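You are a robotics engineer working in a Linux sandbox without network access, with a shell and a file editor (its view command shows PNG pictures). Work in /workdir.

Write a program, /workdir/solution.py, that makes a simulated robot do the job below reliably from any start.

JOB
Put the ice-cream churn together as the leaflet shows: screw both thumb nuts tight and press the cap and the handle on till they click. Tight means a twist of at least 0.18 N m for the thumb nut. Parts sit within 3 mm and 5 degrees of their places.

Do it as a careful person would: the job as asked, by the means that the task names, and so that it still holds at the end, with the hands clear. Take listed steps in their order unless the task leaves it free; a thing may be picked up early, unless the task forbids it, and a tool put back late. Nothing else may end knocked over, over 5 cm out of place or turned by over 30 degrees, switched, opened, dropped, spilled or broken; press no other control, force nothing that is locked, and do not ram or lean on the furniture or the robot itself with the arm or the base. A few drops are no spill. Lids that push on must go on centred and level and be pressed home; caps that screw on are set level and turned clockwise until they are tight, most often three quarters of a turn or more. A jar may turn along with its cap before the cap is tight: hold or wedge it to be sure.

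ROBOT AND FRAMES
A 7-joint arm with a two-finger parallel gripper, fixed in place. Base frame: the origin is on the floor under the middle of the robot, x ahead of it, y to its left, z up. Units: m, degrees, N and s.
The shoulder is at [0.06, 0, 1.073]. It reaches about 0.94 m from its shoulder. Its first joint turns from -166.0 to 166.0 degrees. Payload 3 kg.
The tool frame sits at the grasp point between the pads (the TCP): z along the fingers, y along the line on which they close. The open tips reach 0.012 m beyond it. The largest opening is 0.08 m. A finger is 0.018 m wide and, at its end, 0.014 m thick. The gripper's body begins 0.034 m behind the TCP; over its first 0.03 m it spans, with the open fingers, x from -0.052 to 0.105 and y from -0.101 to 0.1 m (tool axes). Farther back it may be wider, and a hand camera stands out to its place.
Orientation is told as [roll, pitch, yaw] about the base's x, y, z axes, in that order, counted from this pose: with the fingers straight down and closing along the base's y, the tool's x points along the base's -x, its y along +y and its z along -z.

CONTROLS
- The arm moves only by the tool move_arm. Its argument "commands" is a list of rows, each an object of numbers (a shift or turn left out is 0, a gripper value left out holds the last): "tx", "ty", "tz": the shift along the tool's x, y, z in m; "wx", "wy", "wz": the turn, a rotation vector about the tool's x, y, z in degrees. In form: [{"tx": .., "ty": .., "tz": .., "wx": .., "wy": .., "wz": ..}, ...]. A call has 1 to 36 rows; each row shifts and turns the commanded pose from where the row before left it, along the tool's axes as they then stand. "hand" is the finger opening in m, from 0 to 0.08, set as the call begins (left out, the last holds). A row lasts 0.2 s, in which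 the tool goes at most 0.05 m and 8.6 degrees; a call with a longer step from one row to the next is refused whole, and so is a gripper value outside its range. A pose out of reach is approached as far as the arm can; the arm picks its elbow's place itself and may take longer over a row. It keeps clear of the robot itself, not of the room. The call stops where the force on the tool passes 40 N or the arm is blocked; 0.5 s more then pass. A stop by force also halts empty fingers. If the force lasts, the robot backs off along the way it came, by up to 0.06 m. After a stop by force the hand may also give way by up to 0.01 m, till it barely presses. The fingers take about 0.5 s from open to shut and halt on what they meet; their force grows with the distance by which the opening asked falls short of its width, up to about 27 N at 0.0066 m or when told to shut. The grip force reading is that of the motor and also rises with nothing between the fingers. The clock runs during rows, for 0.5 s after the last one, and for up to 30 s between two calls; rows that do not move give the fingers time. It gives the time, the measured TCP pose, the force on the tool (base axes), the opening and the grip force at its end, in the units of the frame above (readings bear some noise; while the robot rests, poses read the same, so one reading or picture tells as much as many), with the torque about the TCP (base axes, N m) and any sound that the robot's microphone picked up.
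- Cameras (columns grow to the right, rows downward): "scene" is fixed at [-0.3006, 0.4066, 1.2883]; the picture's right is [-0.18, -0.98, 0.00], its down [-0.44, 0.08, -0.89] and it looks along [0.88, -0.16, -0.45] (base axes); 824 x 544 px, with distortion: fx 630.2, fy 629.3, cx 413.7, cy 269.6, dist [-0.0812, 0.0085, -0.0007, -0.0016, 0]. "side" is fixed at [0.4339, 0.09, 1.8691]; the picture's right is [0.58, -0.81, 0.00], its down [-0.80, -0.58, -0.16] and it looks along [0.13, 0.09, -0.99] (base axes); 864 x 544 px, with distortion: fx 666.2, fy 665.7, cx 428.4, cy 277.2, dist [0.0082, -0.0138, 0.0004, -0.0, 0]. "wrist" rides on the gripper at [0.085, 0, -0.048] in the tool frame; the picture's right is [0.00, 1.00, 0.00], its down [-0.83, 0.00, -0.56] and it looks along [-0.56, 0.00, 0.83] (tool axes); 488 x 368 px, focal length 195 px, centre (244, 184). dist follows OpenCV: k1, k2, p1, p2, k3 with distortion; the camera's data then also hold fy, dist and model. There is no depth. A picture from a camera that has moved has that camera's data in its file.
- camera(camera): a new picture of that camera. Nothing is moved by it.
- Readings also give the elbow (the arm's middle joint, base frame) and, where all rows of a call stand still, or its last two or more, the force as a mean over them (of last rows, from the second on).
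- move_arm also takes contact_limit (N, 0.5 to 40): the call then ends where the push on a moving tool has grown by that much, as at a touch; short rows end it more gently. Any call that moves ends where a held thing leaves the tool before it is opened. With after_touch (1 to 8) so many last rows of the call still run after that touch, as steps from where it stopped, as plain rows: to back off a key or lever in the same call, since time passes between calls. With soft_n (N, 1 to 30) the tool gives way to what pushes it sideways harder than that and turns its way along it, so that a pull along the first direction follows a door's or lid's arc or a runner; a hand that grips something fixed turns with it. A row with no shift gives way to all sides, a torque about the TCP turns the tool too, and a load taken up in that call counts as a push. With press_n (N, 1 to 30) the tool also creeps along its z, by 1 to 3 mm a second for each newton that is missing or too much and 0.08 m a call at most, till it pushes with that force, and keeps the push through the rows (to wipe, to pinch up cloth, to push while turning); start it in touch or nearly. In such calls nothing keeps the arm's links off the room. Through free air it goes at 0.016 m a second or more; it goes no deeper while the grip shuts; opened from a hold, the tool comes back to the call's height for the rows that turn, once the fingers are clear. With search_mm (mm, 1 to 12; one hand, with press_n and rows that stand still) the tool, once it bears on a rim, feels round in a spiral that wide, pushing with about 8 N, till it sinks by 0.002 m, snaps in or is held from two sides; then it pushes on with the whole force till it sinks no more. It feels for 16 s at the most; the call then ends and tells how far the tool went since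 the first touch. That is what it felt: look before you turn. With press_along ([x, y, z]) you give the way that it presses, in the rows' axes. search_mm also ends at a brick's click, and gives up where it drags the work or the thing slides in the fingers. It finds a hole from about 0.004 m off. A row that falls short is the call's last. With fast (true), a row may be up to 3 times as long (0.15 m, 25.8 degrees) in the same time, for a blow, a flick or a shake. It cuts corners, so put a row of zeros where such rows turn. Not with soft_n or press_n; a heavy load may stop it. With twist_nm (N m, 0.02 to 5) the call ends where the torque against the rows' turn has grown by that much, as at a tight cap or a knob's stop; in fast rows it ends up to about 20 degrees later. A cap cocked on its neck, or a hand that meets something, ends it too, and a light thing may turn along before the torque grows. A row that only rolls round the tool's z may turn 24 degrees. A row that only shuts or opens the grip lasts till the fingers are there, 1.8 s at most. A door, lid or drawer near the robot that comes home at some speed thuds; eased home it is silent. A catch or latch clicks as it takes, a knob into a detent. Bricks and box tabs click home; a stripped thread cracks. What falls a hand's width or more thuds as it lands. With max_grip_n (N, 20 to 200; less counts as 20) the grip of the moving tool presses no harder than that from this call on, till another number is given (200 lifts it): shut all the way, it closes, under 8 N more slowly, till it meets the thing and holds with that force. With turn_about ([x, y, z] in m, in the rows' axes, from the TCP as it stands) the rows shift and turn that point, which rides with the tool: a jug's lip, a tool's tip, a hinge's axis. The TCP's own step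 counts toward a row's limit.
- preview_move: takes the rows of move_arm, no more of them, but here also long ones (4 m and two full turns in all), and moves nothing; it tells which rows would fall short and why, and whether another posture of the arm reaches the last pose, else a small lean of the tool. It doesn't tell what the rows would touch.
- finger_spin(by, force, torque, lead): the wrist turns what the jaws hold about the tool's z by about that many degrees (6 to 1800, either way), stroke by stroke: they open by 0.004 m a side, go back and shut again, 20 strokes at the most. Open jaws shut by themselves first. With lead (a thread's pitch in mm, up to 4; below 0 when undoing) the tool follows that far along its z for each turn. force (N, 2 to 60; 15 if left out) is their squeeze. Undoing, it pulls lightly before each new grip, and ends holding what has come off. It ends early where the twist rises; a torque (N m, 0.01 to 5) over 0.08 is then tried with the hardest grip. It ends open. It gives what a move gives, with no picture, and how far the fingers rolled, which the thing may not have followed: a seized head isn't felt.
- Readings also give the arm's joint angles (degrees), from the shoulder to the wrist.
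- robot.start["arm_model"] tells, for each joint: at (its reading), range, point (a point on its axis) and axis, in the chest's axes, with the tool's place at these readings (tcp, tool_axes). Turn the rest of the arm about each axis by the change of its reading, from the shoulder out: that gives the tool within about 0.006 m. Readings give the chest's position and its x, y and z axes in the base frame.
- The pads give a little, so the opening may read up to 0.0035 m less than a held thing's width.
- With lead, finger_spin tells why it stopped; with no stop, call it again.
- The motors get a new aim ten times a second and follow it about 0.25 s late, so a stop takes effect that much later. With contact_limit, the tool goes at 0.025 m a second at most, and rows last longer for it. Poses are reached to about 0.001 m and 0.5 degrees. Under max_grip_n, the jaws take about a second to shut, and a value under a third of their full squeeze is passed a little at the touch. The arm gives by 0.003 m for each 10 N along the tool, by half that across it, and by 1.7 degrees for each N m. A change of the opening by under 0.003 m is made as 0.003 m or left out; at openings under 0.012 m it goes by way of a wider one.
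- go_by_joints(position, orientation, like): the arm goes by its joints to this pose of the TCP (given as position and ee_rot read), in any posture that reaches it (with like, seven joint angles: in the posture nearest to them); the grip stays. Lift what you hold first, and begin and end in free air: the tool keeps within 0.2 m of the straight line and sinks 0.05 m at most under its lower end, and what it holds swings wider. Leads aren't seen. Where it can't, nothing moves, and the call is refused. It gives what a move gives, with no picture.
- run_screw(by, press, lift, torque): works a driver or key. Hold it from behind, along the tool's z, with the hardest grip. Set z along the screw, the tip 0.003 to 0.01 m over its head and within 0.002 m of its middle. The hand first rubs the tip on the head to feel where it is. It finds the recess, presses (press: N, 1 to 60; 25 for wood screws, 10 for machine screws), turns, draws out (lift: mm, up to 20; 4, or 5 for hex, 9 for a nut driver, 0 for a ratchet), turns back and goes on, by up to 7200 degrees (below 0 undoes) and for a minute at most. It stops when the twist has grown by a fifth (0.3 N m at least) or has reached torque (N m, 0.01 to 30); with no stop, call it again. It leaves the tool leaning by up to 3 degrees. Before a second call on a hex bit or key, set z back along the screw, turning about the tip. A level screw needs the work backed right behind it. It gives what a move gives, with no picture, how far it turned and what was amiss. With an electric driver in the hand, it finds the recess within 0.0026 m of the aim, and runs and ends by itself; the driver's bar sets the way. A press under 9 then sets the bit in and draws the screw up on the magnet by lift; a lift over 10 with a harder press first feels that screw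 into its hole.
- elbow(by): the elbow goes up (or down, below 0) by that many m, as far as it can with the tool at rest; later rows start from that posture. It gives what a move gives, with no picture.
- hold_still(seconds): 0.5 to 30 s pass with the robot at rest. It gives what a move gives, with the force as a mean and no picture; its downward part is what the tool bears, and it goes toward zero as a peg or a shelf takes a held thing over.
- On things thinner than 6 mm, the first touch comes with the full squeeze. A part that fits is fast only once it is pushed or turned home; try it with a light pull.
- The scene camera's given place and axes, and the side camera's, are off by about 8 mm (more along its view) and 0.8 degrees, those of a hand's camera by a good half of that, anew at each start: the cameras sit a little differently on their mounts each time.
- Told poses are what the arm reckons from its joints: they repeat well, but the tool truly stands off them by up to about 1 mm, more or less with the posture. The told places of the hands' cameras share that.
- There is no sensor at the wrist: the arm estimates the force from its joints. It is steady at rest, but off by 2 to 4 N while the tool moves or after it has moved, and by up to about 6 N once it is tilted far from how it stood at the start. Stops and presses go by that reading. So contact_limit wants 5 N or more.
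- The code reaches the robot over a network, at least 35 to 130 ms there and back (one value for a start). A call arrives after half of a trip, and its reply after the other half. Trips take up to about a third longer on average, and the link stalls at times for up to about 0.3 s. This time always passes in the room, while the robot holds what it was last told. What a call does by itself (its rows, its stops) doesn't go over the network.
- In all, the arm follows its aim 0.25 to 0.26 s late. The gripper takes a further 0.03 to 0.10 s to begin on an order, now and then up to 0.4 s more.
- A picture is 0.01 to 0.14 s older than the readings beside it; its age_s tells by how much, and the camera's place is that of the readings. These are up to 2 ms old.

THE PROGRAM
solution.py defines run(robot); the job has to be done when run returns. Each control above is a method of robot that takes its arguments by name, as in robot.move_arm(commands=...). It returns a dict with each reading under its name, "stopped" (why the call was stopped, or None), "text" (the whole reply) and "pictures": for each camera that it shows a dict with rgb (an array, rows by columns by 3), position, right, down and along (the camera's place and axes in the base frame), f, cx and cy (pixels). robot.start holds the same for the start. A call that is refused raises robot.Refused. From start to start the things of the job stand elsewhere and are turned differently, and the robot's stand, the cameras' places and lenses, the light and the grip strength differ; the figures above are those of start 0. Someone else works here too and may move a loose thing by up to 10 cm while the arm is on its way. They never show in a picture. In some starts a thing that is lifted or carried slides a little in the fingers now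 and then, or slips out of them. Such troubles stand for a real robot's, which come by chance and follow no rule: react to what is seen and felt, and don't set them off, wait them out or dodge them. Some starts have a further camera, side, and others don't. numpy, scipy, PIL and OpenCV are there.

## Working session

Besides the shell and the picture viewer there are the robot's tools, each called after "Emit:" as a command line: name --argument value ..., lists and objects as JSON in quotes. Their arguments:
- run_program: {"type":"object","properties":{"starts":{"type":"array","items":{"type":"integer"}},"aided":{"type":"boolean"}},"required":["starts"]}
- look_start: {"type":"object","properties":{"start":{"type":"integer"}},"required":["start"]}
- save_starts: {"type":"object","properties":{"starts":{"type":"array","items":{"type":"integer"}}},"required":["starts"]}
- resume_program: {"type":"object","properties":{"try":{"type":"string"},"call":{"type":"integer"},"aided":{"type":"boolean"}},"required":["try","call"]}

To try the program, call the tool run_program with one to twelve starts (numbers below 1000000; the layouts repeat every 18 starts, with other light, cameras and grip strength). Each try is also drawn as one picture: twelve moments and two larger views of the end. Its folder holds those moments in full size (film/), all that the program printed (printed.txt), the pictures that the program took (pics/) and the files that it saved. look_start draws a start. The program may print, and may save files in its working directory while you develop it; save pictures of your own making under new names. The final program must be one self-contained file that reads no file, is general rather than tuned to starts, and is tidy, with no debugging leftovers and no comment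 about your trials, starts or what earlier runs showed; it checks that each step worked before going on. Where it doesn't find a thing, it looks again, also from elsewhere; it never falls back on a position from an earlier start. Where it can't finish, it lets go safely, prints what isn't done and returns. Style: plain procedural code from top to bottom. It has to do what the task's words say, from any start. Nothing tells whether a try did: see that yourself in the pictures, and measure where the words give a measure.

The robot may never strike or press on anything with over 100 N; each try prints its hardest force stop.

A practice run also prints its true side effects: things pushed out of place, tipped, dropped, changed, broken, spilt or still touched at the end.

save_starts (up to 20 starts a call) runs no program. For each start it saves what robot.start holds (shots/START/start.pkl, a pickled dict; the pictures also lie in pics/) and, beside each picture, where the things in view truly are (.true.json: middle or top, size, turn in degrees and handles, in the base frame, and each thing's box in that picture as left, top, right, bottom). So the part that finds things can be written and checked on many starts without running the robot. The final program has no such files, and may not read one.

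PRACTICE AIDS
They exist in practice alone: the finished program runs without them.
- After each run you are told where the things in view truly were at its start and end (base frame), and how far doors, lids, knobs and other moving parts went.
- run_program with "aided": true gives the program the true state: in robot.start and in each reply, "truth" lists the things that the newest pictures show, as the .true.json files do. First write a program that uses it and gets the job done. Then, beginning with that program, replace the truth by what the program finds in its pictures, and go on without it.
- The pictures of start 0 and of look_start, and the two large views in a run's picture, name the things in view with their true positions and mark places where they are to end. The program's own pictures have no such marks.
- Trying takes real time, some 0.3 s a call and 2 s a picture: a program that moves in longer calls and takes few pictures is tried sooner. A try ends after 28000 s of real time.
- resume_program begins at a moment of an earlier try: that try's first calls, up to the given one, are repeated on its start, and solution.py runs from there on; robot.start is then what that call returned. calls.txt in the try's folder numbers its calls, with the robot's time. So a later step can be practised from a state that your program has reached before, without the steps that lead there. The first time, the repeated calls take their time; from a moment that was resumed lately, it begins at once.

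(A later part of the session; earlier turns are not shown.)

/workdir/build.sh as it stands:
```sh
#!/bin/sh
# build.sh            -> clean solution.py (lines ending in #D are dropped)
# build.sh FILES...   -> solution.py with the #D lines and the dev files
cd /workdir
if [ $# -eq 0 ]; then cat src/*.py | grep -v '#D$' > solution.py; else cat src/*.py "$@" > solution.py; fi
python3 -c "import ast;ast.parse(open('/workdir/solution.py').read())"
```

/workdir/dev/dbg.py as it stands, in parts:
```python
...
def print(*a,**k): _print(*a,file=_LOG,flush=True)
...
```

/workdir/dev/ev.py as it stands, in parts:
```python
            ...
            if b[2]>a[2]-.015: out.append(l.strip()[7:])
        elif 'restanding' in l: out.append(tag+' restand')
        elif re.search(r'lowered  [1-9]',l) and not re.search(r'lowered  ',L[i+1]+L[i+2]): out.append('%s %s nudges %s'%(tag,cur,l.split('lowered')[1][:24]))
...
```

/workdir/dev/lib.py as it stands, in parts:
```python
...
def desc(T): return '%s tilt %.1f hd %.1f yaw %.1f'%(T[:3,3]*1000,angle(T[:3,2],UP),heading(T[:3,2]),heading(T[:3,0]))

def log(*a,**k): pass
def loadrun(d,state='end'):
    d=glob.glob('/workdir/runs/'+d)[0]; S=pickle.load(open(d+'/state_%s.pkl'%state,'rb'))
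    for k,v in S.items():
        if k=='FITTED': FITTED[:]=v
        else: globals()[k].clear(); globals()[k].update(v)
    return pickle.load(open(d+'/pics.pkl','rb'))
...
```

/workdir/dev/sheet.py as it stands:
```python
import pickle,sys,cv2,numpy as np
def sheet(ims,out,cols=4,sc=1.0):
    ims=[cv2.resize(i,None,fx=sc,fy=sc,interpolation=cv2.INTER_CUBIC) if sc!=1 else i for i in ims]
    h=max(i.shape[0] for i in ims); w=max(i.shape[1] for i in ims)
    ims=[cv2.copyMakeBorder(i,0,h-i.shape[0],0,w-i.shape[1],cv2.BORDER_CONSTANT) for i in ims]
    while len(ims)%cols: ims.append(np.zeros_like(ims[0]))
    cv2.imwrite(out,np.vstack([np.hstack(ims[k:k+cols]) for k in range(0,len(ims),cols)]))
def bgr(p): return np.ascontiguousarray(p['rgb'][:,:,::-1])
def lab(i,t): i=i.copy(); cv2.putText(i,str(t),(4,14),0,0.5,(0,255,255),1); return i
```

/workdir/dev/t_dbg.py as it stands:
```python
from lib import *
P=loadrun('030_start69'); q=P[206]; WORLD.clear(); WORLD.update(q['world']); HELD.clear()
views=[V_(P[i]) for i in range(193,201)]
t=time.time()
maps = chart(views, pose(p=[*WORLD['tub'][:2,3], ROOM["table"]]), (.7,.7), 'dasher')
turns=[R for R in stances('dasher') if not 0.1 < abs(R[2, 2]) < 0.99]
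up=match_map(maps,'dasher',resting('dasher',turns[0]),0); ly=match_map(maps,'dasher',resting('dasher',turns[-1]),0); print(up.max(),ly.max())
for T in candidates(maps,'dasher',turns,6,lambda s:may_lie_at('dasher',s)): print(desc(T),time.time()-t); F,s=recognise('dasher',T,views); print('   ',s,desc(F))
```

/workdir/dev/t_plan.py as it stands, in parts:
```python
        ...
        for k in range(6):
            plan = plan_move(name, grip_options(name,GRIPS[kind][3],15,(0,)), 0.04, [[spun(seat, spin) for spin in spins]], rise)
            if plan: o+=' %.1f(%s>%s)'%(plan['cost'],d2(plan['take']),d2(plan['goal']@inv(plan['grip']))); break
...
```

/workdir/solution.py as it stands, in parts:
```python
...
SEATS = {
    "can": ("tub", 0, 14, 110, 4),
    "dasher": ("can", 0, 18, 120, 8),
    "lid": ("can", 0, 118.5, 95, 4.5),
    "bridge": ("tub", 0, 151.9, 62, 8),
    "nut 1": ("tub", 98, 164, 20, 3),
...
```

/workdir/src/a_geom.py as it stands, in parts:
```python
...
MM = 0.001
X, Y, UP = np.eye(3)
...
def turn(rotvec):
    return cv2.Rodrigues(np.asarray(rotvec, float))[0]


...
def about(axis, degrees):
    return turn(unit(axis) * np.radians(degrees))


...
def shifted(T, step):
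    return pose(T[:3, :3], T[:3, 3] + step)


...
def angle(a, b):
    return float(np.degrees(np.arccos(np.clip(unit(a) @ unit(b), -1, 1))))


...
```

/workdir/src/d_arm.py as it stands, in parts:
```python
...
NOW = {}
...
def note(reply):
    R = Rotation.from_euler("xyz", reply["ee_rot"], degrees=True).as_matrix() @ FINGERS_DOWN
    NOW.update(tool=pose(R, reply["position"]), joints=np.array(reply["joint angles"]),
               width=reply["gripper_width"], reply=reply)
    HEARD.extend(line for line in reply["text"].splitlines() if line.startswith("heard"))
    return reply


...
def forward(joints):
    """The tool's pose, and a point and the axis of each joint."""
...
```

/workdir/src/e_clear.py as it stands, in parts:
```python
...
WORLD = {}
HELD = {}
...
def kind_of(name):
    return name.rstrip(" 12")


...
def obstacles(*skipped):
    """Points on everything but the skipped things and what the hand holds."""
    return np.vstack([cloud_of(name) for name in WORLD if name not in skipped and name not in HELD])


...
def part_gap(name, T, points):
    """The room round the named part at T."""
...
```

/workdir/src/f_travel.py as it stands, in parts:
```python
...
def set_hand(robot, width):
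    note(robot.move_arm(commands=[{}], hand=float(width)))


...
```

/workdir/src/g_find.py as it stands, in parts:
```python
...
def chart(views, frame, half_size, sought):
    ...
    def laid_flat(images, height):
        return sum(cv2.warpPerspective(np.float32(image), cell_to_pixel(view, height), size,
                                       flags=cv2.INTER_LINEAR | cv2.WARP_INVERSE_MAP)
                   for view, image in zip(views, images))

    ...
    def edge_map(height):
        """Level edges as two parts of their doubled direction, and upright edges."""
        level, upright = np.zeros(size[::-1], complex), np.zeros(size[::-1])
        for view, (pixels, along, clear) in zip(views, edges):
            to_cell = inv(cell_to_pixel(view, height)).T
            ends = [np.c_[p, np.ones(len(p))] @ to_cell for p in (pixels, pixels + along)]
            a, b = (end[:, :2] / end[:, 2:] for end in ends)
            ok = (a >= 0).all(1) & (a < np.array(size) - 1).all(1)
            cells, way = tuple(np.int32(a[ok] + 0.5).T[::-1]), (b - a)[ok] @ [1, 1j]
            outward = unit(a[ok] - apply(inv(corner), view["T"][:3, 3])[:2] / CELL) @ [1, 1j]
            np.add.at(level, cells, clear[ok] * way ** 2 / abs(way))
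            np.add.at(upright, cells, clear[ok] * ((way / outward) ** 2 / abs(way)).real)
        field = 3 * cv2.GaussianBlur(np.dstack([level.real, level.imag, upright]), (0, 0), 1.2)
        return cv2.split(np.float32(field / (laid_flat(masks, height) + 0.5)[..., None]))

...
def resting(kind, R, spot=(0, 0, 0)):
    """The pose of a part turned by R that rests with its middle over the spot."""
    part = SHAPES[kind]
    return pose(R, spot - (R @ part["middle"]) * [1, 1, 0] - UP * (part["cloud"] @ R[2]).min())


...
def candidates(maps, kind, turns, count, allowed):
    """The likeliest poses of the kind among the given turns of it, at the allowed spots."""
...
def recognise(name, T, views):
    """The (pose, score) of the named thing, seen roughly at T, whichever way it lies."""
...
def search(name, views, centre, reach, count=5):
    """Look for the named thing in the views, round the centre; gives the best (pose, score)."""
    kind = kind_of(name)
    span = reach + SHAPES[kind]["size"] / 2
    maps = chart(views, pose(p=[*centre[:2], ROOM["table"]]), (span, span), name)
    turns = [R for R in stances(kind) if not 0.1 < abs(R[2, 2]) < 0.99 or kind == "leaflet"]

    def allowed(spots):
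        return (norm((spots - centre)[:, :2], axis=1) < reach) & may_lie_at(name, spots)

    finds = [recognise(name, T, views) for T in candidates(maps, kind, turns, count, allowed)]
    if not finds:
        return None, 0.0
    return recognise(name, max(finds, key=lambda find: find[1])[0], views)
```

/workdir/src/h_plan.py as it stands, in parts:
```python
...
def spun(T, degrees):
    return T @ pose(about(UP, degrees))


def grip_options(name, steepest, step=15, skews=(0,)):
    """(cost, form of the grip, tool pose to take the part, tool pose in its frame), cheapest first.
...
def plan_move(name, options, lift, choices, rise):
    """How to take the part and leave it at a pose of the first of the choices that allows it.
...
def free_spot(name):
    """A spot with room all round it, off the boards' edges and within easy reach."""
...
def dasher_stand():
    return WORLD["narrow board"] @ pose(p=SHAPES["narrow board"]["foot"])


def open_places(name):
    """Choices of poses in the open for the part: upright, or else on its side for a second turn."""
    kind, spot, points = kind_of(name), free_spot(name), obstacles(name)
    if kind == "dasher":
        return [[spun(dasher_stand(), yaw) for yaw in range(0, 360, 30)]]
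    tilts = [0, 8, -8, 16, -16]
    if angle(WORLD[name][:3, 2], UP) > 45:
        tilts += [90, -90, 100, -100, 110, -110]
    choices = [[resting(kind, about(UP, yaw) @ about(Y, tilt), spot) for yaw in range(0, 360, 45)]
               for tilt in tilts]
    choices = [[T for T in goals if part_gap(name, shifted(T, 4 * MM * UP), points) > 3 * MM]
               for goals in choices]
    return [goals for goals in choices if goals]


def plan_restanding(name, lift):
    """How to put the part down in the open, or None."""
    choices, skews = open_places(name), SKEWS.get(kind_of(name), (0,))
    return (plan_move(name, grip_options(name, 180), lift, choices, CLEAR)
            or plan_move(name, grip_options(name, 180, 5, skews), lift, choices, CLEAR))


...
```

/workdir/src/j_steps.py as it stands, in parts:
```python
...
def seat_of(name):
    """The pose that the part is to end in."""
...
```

```bash
cd /workdir && python3 - <<'E'
s=open('src/g_find.py').read()
s=s.replace('''field / (laid_flat(masks, height) + 0.5)[..., None]))''','''field / (laid_flat(masks, height)[..., None] + [0.5, 0.5, 6])))''')
s=s.replace('''    finds = [recognise(name, T, views) for T in candidates(maps, kind, turns, count, allowed)]
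''','''    groups = [turns[:1], [R for R in turns if R[2, 2] < 0.9]] if kind == "dasher" else [turns]
    finds = [recognise(name, T, views)
             for group in groups for T in candidates(maps, kind, group, count, allowed)]
''')
open('src/g_find.py','w').write(s)
E
cat > dev/drop.py <<'E'
# dev harness: let parts fall on purpose, once each, at a random phase of the carry
import random
DROP={}
def plan_drops(robot):
    seed=int(abs(robot.start['pictures']['scene']['position'][0])*1e6); R=random.Random(seed)
    for n in SEATS:
        if R.random()<DROP_P.get(kind_of(n),0): DROP[n]=R.choice(['lift','travel','travel','travel','hover']),R.uniform(.1,.9)
    print('drops',DROP)
def fall(robot,name):
    log('FORCED DROP',name,DROP.pop(name),desc(NOW['tool']@HELD[name]))
    set_hand(robot,NOW['width']+.006); note(robot.hold_still(seconds=.5)); set_hand(robot,0.)
_by_joints=by_joints; _follow=follow_grip; _install=install; _assemble=assemble
def by_joints(robot,T,joints):
    for n in HELD:
        if DROP.get(n,'-')[0]=='travel':
            q=NOW['joints']+DROP[n][1]*(joints-NOW['joints']); _by_joints(robot,forward(q)[0],q); fall(robot,n)
    return _by_joints(robot,T,joints)
def follow_grip(name,view):
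    ph=DROP.get(name,'-')[0]
    if ph=='lift' or ph=='hover' and norm((NOW['tool']@HELD[name]-seat_of(name))[:2,3])<.01: fall(ROBOT[0],name)
    return _follow(name,view)
ROBOT=[]
def assemble(robot):
    ROBOT.append(robot); plan_drops(robot); _assemble(robot)
DROP_P=dict(can=.4,dasher=.5,lid=.5,bridge=.5,nut=.3,bush=.5,crank=.5,cap=.5,handle=.5)
E
cd dev; python3 t_dbg.py 2>&1 | head -5; sed -i 's/GRIPS\[kind\]\[3\],15,(0,))/GRIPS[kind][2])/' t_plan.py; cat > t_dbg2.py <<'E'
from lib import *
P=loadrun('030_start54','can')
for spot,R in (((.42,.2,.741),about(UP,30)@about(X,89)),((.55,.08,.741),about(UP,120)@about(X,-89)),((.3,.3,.741),about(UP,-70)@about(X,-89))):
    WORLD['dasher']=resting('dasher',R,np.array(spot)); t=time.time()
    p=plan_move('dasher',grip_options('dasher',30),.04,[[seat_of('dasher')]],.12) or plan_restanding('dasher',.04)
    print(p and (p['cost'],desc(p['take']),p['grip'][:3,3],desc(p['goal']@inv(p['grip']))),time.time()-t)
P=loadrun('030_start54','survey')
for spot,R in (((.42,.1,.741),about(UP,30)@about(Y,90)),((.5,.08,.741),about(UP,120)@about(Y,90)),((.42,.1,.741),about(UP,-170)@about(Y,90))):
    WORLD['can']=resting('can',R,np.array(spot)); t=time.time()
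    p=plan_move('can',grip_options('can',40),.04,[[spun(seat_of('can'),a) for a in range(0,360,30)]],.11) or plan_restanding('can',.04)
    print(p and (p['cost'],desc(p['take']),p['grip'][:3,3],desc(p['goal']),desc(p['goal']@inv(p['grip']))),time.time()-t)
E
python3 t_dbg2.py
```

```text
0.3166873 0.18742558
[373.78 610.3  749.01] tilt 0.0 hd 0.0 yaw -130.5 3.102853775024414
    0.32203375677214163 [373.46 616.33 749.88] tilt 0.1 hd -120.1 yaw 0.1
[505.78 163.3  739.01] tilt 0.0 hd 0.0 yaw -130.5 8.58217167854309
    0.0897388489603803 [507.98 160.02 737.26] tilt 2.9 hd 48.3 yaw -70.9
(np.float64(8.365002863969258), '[461.33 128.42 756.81] tilt 141.0 hd 120.0 yaw 120.0', array([ 0.13, -0.  ,  0.12]), '[365.45 500.27 925.53] tilt 130.0 hd 163.3 yaw -16.7') 0.9488568305969238
(np.float64(8.523535760757238), '[536.11  71.98 755.32] tilt 166.0 hd 30.0 yaw -150.0', array([-0.1 ,  0.  ,  0.03]), '[354.34 507.03 858.9 ] tilt 105.0 hd -46.7 yaw -46.7') 1.4311025142669678
None 1.2662153244018555
(np.float64(12.53128762812584), '[488.35  86.11 781.01] tilt 133.1 hd -164.5 yaw -135.5', array([0.07, 0.05, 0.08]), '[205.4  516.74 746.91] tilt 8.0 hd -135.0 yaw 45.0', '[164.69 542.08 854.69] tilt 143.0 hd -135.0 yaw 45.0') 9.75596833229065
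(np.float64(8.739370008424014), '[433.1  102.48 792.44] tilt 125.0 hd -60.0 yaw -60.0', array([ 0.06, -0.05,  0.09]), '[593.09 268.61 754.24] tilt 0.0 hd 0.0 yaw 127.9', '[558.37 237.19 863.15] tilt 145.0 hd 127.9 yaw -52.1') 0.5296881198883057
None 57.21933603286743
```

```bash
cd /workdir && python3 - <<'E'
s=open('src/h_plan.py').read()
a=s.index('def open_places'); b=s.index('def plan_restanding')
s=s[:a]+'''def open_places(name):
    """Choices of poses in the open for the part: upright, or else on its side for a second turn."""
    kind, spot, points = kind_of(name), free_spot(name), obstacles(name)
    yaws, tilts = range(0, 360, 45), [0, 8, -8, 16, -16]
    if kind == "dasher":
        tilts = [89, -89]
    elif angle(WORLD[name][:3, 2], UP) > 45:
        tilts += [90, -90, 100, -100, 110, -110]
    axis = X if kind == "dasher" else Y
    choices = [[resting(kind, about(UP, yaw) @ about(axis, tilt), spot) for yaw in yaws]
               for tilt in tilts]
    choices = [[T for T in goals if part_gap(name, shifted(T, 4 * MM * UP), points) > 3 * MM]
               for goals in choices]
    if kind == "dasher":
        choices.insert(0, [spun(dasher_stand(), yaw) for yaw in yaws])
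    return [goals for goals in choices if goals]


'''+s[b:]
open('src/h_plan.py','w').write(s)
E
cd dev; python3 t_dbg2.py 2>&1 | head -3 | cut -c1-200; cd ..; ./build.sh dev/dbg.py dev/drop.py; python3 - <<'E'
s=open('/workdir/dev/ev.py').read()
s=s.replace("        elif 'restanding' in l:","        elif 'FORCED DROP' in l: out.append('\\n   %s DROP %s'%(tag,re.sub(r' +',' ',l.split('DROP')[1].split(' t')[0])))\n        elif re.search(r'\\] (find again|searched)',l): out.append(re.sub(r' +',' ',re.sub(r' h-?\\d+ y\\S+','',l.split('] ',1)[1]))[:100])\n        elif 'restanding' in l:")
open('/workdir/dev/ev.py','w').write(s)
E
```

```text
(np.float64(8.406485044019744), '[461.33 128.42 756.81] tilt 141.0 hd 120.0 yaw 120.0', array([ 0.13, -0.  ,  0.12]), '[365.74 502.05 925.53] tilt 130.0 hd 178.3 yaw -1.7') 0.7442944049835205
(np.float64(8.080252035542607), '[534.03  70.78 754.7 ] tilt 171.0 hd 30.0 yaw -150.0', array([-0.11,  0.  ,  0.03]), '[364.76 502.07 861.28] tilt 100.0 hd 178.3 yaw 178.3') 0.9194629192352295
None 1.2610416412353516
```

Emit:
run_program --starts '[55,58,59,65,66,71]' --aided true

```text
start 55: the program ran to its end; ended at 1754 s after 941 calls; force stops 0; side effects: churn can was dropped, not set down; churn bridge was dropped, not set down; churn dasher was dropped, not set down; picture: runs/031_start55/film.png
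truly, at the start (base frame, m): churn tub middle [0.581, 0.334, 0.829], turned -51.0 degrees; churn can middle [0.457, 0.203, 0.796], turned -146.0 degrees; churn dasher middle [0.371, 0.582, 0.843], turned -46.0 degrees; can lid middle [0.361, 0.432, 0.764], turned 32.0 degrees; churn bridge middle [0.906, 0.114, 0.756], turned -21.0 degrees; white bush middle [0.813, 0.071, 0.76], turned -45.0 degrees; red crank middle [0.701, 0.018, 0.765], turned -136.0 degrees; thumb nut middle [0.678, 0.218, 0.752], turned 15.0 degrees; thumb nut middle [0.513, 0.129, 0.748], turned 148.0 degrees; shaft cap middle [0.589, 0.145, 0.748], turned 162.0 degrees; crank handle middle [0.838, -0.045, 0.752], turned -119.0 degrees; crank board middle [0.742, 0.099, 0.75], turned -45.0 degrees
truly, at the end (base frame, m): churn tub middle [0.58, 0.334, 0.829], turned -51.0 degrees; churn can middle [0.581, 0.335, 0.81], turned -34.0 degrees; churn dasher middle [0.58, 0.335, 0.851], turned -50.0 degrees; can lid middle [0.581, 0.335, 0.872], turned -44.0 degrees; churn bridge middle [0.792, 0.295, 0.759], turned -12.0 degrees; white bush middle [0.813, 0.071, 0.76], turned -45.0 degrees; red crank middle [0.701, 0.018, 0.765], turned -136.0 degrees; thumb nut middle [0.678, 0.218, 0.752], turned 15.0 degrees; thumb nut middle [0.513, 0.129, 0.748], turned 148.0 degrees; shaft cap middle [0.589, 0.145, 0.748], turned 162.0 degrees; crank handle middle [0.838, -0.045, 0.752], turned -119.0 degrees; dasher board middle [0.348, 0.498, 0.752], turned -46.0 degrees

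start 58: the program ran to its end; ended at 1883 s after 926 calls; force stops 0; side effects: none; picture: runs/031_start58/film.png
truly, at the start (base frame, m): churn tub middle [0.478, 0.341, 0.829], turned -51.0 degrees; churn can middle [0.215, 0.418, 0.806], turned 109.0 degrees; churn dasher middle [0.224, 0.587, 0.843], turned -40.0 degrees; can lid middle [0.043, 0.519, 0.761], turned 49.0 degrees; churn bridge middle [0.689, 0.192, 0.756], turned -60.0 degrees; white bush middle [0.672, 0.071, 0.76], turned -45.0 degrees; red crank middle [0.272, 0.274, 0.755], turned 135.0 degrees; thumb nut middle [0.462, 0.144, 0.75], turned 83.0 degrees; thumb nut middle [0.4, 0.051, 0.748], turned -72.0 degrees; shaft cap middle [0.516, -0.069, 0.75], turned -55.0 degrees; crank handle middle [0.47, 0.007, 0.752], turned -169.0 degrees; dasher board middle [0.21, 0.501, 0.752], turned -40.0 degrees
truly, at the end (base frame, m): churn tub middle [0.477, 0.34, 0.829], turned -51.0 degrees; churn can middle [0.477, 0.341, 0.81], turned 20.0 degrees; churn dasher middle [0.477, 0.341, 0.851], turned -50.0 degrees; can lid middle [0.478, 0.341, 0.872], turned 116.0 degrees; churn bridge middle [0.478, 0.341, 0.898], turned -51.0 degrees; white bush middle [0.478, 0.341, 0.904], turned -15.0 degrees; red crank middle [0.497, 0.317, 0.929], turned -50.0 degrees; thumb nut middle [0.539, 0.264, 0.912], turned 59.0 degrees; thumb nut middle [0.416, 0.416, 0.912], turned -106.0 degrees; shaft cap middle [0.478, 0.34, 0.943], turned 74.0 degrees; crank handle middle [0.517, 0.292, 0.944], turned 6.0 degrees; leaflet middle [0.7, 0.547, 0.873], turned -43.0 degrees; crank board middle [0.601, 0.099, 0.75], turned -45.0 degrees; dasher board middle [0.21, 0.501, 0.752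], turned -40.0 degrees

start 59: the program ran to its end; ended at 989 s after 526 calls; force stops 0; side effects: none; picture: runs/031_start59/film.png
truly, at the start (base frame, m): churn tub middle [0.541, 0.334, 0.829], turned -46.0 degrees; churn can middle [0.308, 0.402, 0.806], turned -42.0 degrees; churn dasher middle [0.289, 0.591, 0.843], turned -38.0 degrees; can lid middle [0.143, 0.501, 0.763], turned -122.0 degrees; churn bridge middle [0.739, 0.166, 0.756], turned -45.0 degrees; white bush middle [0.742, 0.071, 0.76], turned -45.0 degrees; red crank middle [0.631, -0.003, 0.765], turned 139.0 degrees; thumb nut middle [0.724, -0.033, 0.75], turned -56.0 degrees; thumb nut middle [0.607, 0.09, 0.758], turned 138.0 degrees; shaft cap middle [0.491, 0.066, 0.748], turned 165.0 degrees; crank handle middle [0.827, 0.149, 0.756], turned 17.0 degrees; crank board middle [0.672, 0.099, 0.75], turned -45.0 degrees
truly, at the end (base frame, m): churn tub middle [0.541, 0.334, 0.829], turned -46.0 degrees; churn can middle [0.542, 0.335, 0.81], turned -48.0 degrees; churn dasher middle [0.545, 0.496, 0.746], turned -140.0 degrees; can lid middle [0.143, 0.501, 0.763], turned -122.0 degrees; churn bridge middle [0.739, 0.166, 0.756], turned -45.0 degrees; white bush middle [0.742, 0.071, 0.76], turned -45.0 degrees; red crank middle [0.631, -0.003, 0.765], turned 139.0 degrees; thumb nut middle [0.724, -0.033, 0.75], turned -56.0 degrees; thumb nut middle [0.607, 0.09, 0.758], turned 138.0 degrees; shaft cap middle [0.491, 0.066, 0.748], turned 165.0 degrees; crank handle middle [0.827, 0.149, 0.756], turned 17.0 degrees; leaflet middle [0.742, 0.558, 0.873], turned -37.0 degrees; crank board middle [0.672, 0.099, 0.75], turned -45.0 degrees; dasher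 board middle [0.278, 0.504, 0.752], turned -38.0 degrees

start 65: the program ran to its end; ended at 4612 s after 2462 calls; force stops 0; side effects: none; picture: runs/031_start65/film.png
truly, at the start (base frame, m): churn tub middle [0.486, 0.314, 0.829], turned -43.0 degrees; churn can middle [0.265, 0.39, 0.806], turned -42.0 degrees; churn dasher middle [0.246, 0.514, 0.843], turned -42.0 degrees; can lid middle [0.31, 0.207, 0.754], turned -159.0 degrees; churn bridge middle [0.753, 0.184, 0.746], turned 119.0 degrees; white bush middle [0.683, 0.029, 0.76], turned -42.0 degrees; red crank middle [0.426, 0.081, 0.755], turned -83.0 degrees; thumb nut middle [0.494, -0.032, 0.75], turned 134.0 degrees; thumb nut middle [0.776, -0.005, 0.748], turned -33.0 degrees; shaft cap middle [0.709, -0.103, 0.748], turned -113.0 degrees; crank handle middle [0.58, 0.186, 0.762], turned -134.0 degrees; dasher board middle [0.229, 0.428, 0.752], turned -42.0 degrees; leaflet middle [0.708, 0.523, 0.873], turned -54.0 degrees; crank board middle [0.611, 0.053, 0.75], turned -42.0 degrees
truly, at the end (base frame, m): churn tub middle [0.484, 0.313, 0.829], turned -43.0 degrees; churn can middle [0.484, 0.313, 0.81], turned -145.0 degrees; churn dasher middle [0.484, 0.313, 0.851], turned -43.0 degrees; can lid middle [0.484, 0.313, 0.872], turned 134.0 degrees; churn bridge middle [0.484, 0.313, 0.898], turned 137.0 degrees; white bush middle [0.538, 0.353, 0.855], turned -84.0 degrees; red crank middle [0.426, 0.081, 0.755], turned -83.0 degrees; thumb nut middle [0.412, 0.38, 0.912], turned 171.0 degrees; thumb nut middle [0.555, 0.246, 0.912], turned -37.0 degrees; shaft cap middle [0.709, -0.103, 0.748], turned -113.0 degrees; crank handle middle [0.58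, 0.186, 0.762], turned -134.0 degrees; leaflet middle [0.708, 0.524, 0.873], turned -53.0 degrees; crank board middle [0.611, 0.053, 0.75], turned -42.0 degrees

start 66: the program ran to its end; ended at 1010 s after 559 calls; force stops 0; side effects: none; picture: runs/031_start66/film.png
truly, at the start (base frame, m): churn tub middle [0.509, 0.31, 0.829], turned -47.0 degrees; churn can middle [0.213, 0.266, 0.803], turned 49.0 degrees; churn dasher middle [0.271, 0.536, 0.843], turned -50.0 degrees; can lid middle [0.084, 0.474, 0.761], turned -140.0 degrees; churn bridge middle [0.844, 0.159, 0.746], turned 123.0 degrees; white bush middle [0.707, 0.035, 0.76], turned -45.0 degrees; red crank middle [0.578, -0.101, 0.755], turned -47.0 degrees; thumb nut middle [0.299, 0.182, 0.748], turned 170.0 degrees; thumb nut middle [0.757, -0.005, 0.754], turned 43.0 degrees; shaft cap middle [0.421, 0.112, 0.748], turned 48.0 degrees; crank handle middle [0.415, 0.061, 0.752], turned -83.0 degrees
truly, at the end (base frame, m): churn tub middle [0.509, 0.31, 0.829], turned -47.0 degrees; churn can middle [0.509, 0.31, 0.81], turned 26.0 degrees; churn dasher middle [0.551, 0.481, 0.746], turned -98.0 degrees; can lid middle [0.084, 0.474, 0.761], turned -140.0 degrees; churn bridge middle [0.844, 0.159, 0.746], turned 123.0 degrees; white bush middle [0.707, 0.035, 0.76], turned -45.0 degrees; red crank middle [0.578, -0.101, 0.755], turned -47.0 degrees; thumb nut middle [0.299, 0.182, 0.748], turned 170.0 degrees; thumb nut middle [0.757, -0.005, 0.754], turned 43.0 degrees; shaft cap middle [0.421, 0.112, 0.748], turned 48.0 degrees; crank handle middle [0.415, 0.061, 0.752], turned -83.0 degrees; leaflet middle [0.732, 0.523, 0.873], turned -52.0 degrees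; crank board middle [0.636, 0.064, 0.75], turned -45.0 degrees; dasher board middle [0.242, 0.453, 0.752], turned -50.0 degrees

start 71: the program ran to its end; ended at 1968 s after 1002 calls; force stops 0; side effects: none; picture: runs/031_start71/film.png
truly, at the start (base frame, m): churn tub middle [0.534, 0.353, 0.829], turned -44.0 degrees; churn can middle [0.282, 0.334, 0.806], turned -10.0 degrees; churn dasher middle [0.316, 0.57, 0.843], turned -44.0 degrees; can lid middle [0.177, 0.524, 0.764], turned 11.0 degrees; churn bridge middle [0.737, 0.192, 0.756], turned -69.0 degrees; white bush middle [0.734, 0.063, 0.76], turned -51.0 degrees; red crank middle [0.578, -0.017, 0.763], turned 63.0 degrees; thumb nut middle [0.768, -0.04, 0.748], turned -133.0 degrees; thumb nut middle [0.608, -0.054, 0.752], turned -41.0 degrees; shaft cap middle [0.829, 0.089, 0.758], turned -49.0 degrees; crank handle middle [0.844, 0.033, 0.752], turned -180.0 degrees; crank board middle [0.667, 0.098, 0.75], turned -51.0 degrees
truly, at the end (base frame, m): churn tub middle [0.534, 0.351, 0.829], turned -44.0 degrees; churn can middle [0.534, 0.35, 0.81], turned -57.0 degrees; churn dasher middle [0.534, 0.35, 0.851], turned -44.0 degrees; can lid middle [0.534, 0.35, 0.872], turned 101.0 degrees; churn bridge middle [0.535, 0.351, 0.898], turned -44.0 degrees; white bush middle [0.534, 0.351, 0.904], turned -23.0 degrees; red crank middle [0.627, 0.072, 0.761], turned -31.0 degrees; thumb nut middle [0.604, 0.282, 0.912], turned -114.0 degrees; thumb nut middle [0.464, 0.419, 0.912], turned -21.0 degrees; shaft cap middle [0.829, 0.089, 0.758], turned -49.0 degrees; crank handle middle [0.844, 0.033, 0.752], turned -180.0 degrees; leaflet middle [0.74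, 0.531, 0.873], turned -25.0 degrees; dasher board middle [0.297, 0.485, 0.752], turned -44.0 degrees; crank board middle [0.667, 0.098, 0.75], turned -51.0 degrees
```

```bash
cd /workdir; ls; wc -l src/*; cat build.sh; cat dev/drop.py; python3 dev/ev.py 031 | cut -c1-220 | tail -150
```

```text
build.sh
dev
pics
runs
shots
solution.py
src
start0
tab.py
v
   82 src/a_geom.py
  109 src/b_parts.py
  232 src/c_vision.py
  116 src/d_arm.py
  117 src/e_clear.py
  125 src/f_travel.py
  292 src/g_find.py
  193 src/h_plan.py
  206 src/i_look.py
  363 src/j_steps.py
 1835 total
#!/bin/sh
# build.sh            -> clean solution.py (lines ending in #D are dropped)
# build.sh FILES...   -> solution.py with the #D lines and the dev files
cd /workdir
if [ $# -eq 0 ]; then cat src/*.py | grep -v '#D$' > solution.py; else cat src/*.py "$@" > solution.py; fi
python3 -c "import ast;ast.parse(open('/workdir/solution.py').read())"
# dev harness: let parts fall on purpose, once each, at a random phase of the carry
import random
DROP={}
def plan_drops(robot):
    seed=int(abs(robot.start['pictures']['scene']['position'][0])*1e6); R=random.Random(seed)
    for n in SEATS:
        if R.random()<DROP_P.get(kind_of(n),0): DROP[n]=R.choice(['lift','travel','travel','travel','hover']),R.uniform(.1,.9)
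    print('drops',DROP)
def fall(robot,name):
    log('FORCED DROP',name,DROP.pop(name),desc(NOW['tool']@HELD[name]))
    set_hand(robot,NOW['width']+.006); note(robot.hold_still(seconds=.5)); set_hand(robot,0.)
_by_joints=by_joints; _follow=follow_grip; _install=install; _assemble=assemble
def by_joints(robot,T,joints):
    for n in HELD:
        if DROP.get(n,'-')[0]=='travel':
            q=NOW['joints']+DROP[n][1]*(joints-NOW['joints']); _by_joints(robot,forward(q)[0],q); fall(robot,n)
    return _by_joints(robot,T,joints)
def follow_grip(name,view):
    ph=DROP.get(name,'-')[0]
    if ph=='lift' or ph=='hover' and norm((NOW['tool']@HELD[name]-seat_of(name))[:2,3])<.01: fall(ROBOT[0],name)
    return _follow(name,view)
ROBOT=[]
def assemble(robot):
    ROBOT.append(robot); plan_drops(robot); _assemble(robot)
DROP_P=dict(can=.4,dasher=.5,lid=.5,bridge=.5,nut=.3,bush=.5,crank=.5,cap=.5,handle=.5)
55 : 
   136/p20 DROP  can ('travel', 0.7990234870635409) [560.5 308.1 897.5] | 143/p21 can 1 it slipped out of the fingers  w0.0 | 
   285/p35 DROP  dasher ('travel', 0.6002584891164342) [553.1 454.4 889.7] | 292/p36 dasher 0 it slipped out of the fingers  w0.0 | searched dasher 0.46 [554.2 455.9 740.6] t0.3 | err [-0.7 0.4 0.1] true t0 y-49.0 | 402/
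   611/p66 DROP  bridge ('travel', 0.5299427923114989) [773.1 271. 917.1] | 620/p67 bridge 2 it slipped out of the fingers  w0.0 | searched bridge 0.11 [670. 315.3 750.4] t9.4 | err [-121.8 19.4 -2.7] true t90 y-12.0 | f
58 : can moved [0.215, 0.418, 0.806] -> [0.238, 0.498, 0.806] | 117/p19 can 1 it is no longer where it was  w18.6 | searched can 0.43 [236.6 498.7 749.9] t0.7 | err [-0.8 0.8 -0.1] true t0 y110.0 | 231/p32 can 1 slip s0.
   482/p58 DROP  bridge ('travel', 0.5673888337962109) [580.4 294.3 934.2] | 489/p59 bridge 2 it slipped out of the fingers  w0.0 | searched bridge 0.06 [581. 406.5 726.1] t14.5 | err [-70. 119.6 -21.1] true t176 y-105.0
   1378/p126 DROP  bush ('travel', 0.23937891316131782) [648.9 152.5 854. ] | 1386/p127 bush 1 it slipped out of the fingers  w0.0 | searched bush 0.39 [410.3 404.5 752.7] t91.0 | err [-249.1 253.4 -7.5] true t0 y-36.0 |
   1813/p183 DROP  handle ('hover', 0.7605149804558664) [517. 293.4 953. ] | 1816/p183 handle 5 it slipped out of the fingers  w0.0 | The churn is put together.
59 : 
   225/p29 DROP  dasher ('lift', 0.5712326847807845) [289.3 591.4 788.9] | 229/p29 dasher 0 it slipped out of the fingers  w0.0 | find again dasher 0.53 [289.3 590.6 749.5] t0.1 | err [ 0.4 -0.3 -1. ] true t0 y-38.0 | 35
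65 : 
   228/p30 DROP  dasher ('hover', 0.27597041900421654) [486.2 313.1 878.4] | 231/p30 dasher 0 it slipped out of the fingers  w0.0 | searched bush 0.25 [701.2 406.3 751.9] t85.3 | err [ 9.8 371.1 -7.2] true t0 y-42.0 | se
   1406/p139 DROP  bush ('travel', 0.7638647338844828) [553.1 268.3 985. ] | 1412/p140 bush 1 it slipped out of the fingers  w0.0 | searched bush 0.29 [517. 242.2 762.8] t93.5 | err [ -20.3 -121.3 -92.9] true t125 y-84.0
66 : 
   144/p20 DROP  can ('lift', 0.8036853463655346) [212.2 273.9 787.9] | 147/p20 can 5 it slipped out of the fingers  w0.0 | find again can 0.34 [217.1 306.7 749.9] t0.1 | err [-0.8 -1.3 -0.1] true t0 y54.0 | 351/p45 dash
71 : 217/p28 dasher 0 the hand was stopped: stopped in row 4: the held thing left the tool;  | find again dasher 0.50 [315.4 570.1 749.4] t0.2 | err [-0.8 0. -1.1] true t0 y-44.0 | 541/p63 bridge 2 it slipped out of the 
   1346/p125 DROP  crank ('travel', 0.24352608683601248) [604.7 73.2 836. ] | 1356/p126 crank 2 it slipped out of the fingers  w0.0 | searched crank 0.07 [446.1 327.8 740.7] t91.6 | err [-160.3 231.9 -29.8] true t90 y-31
```

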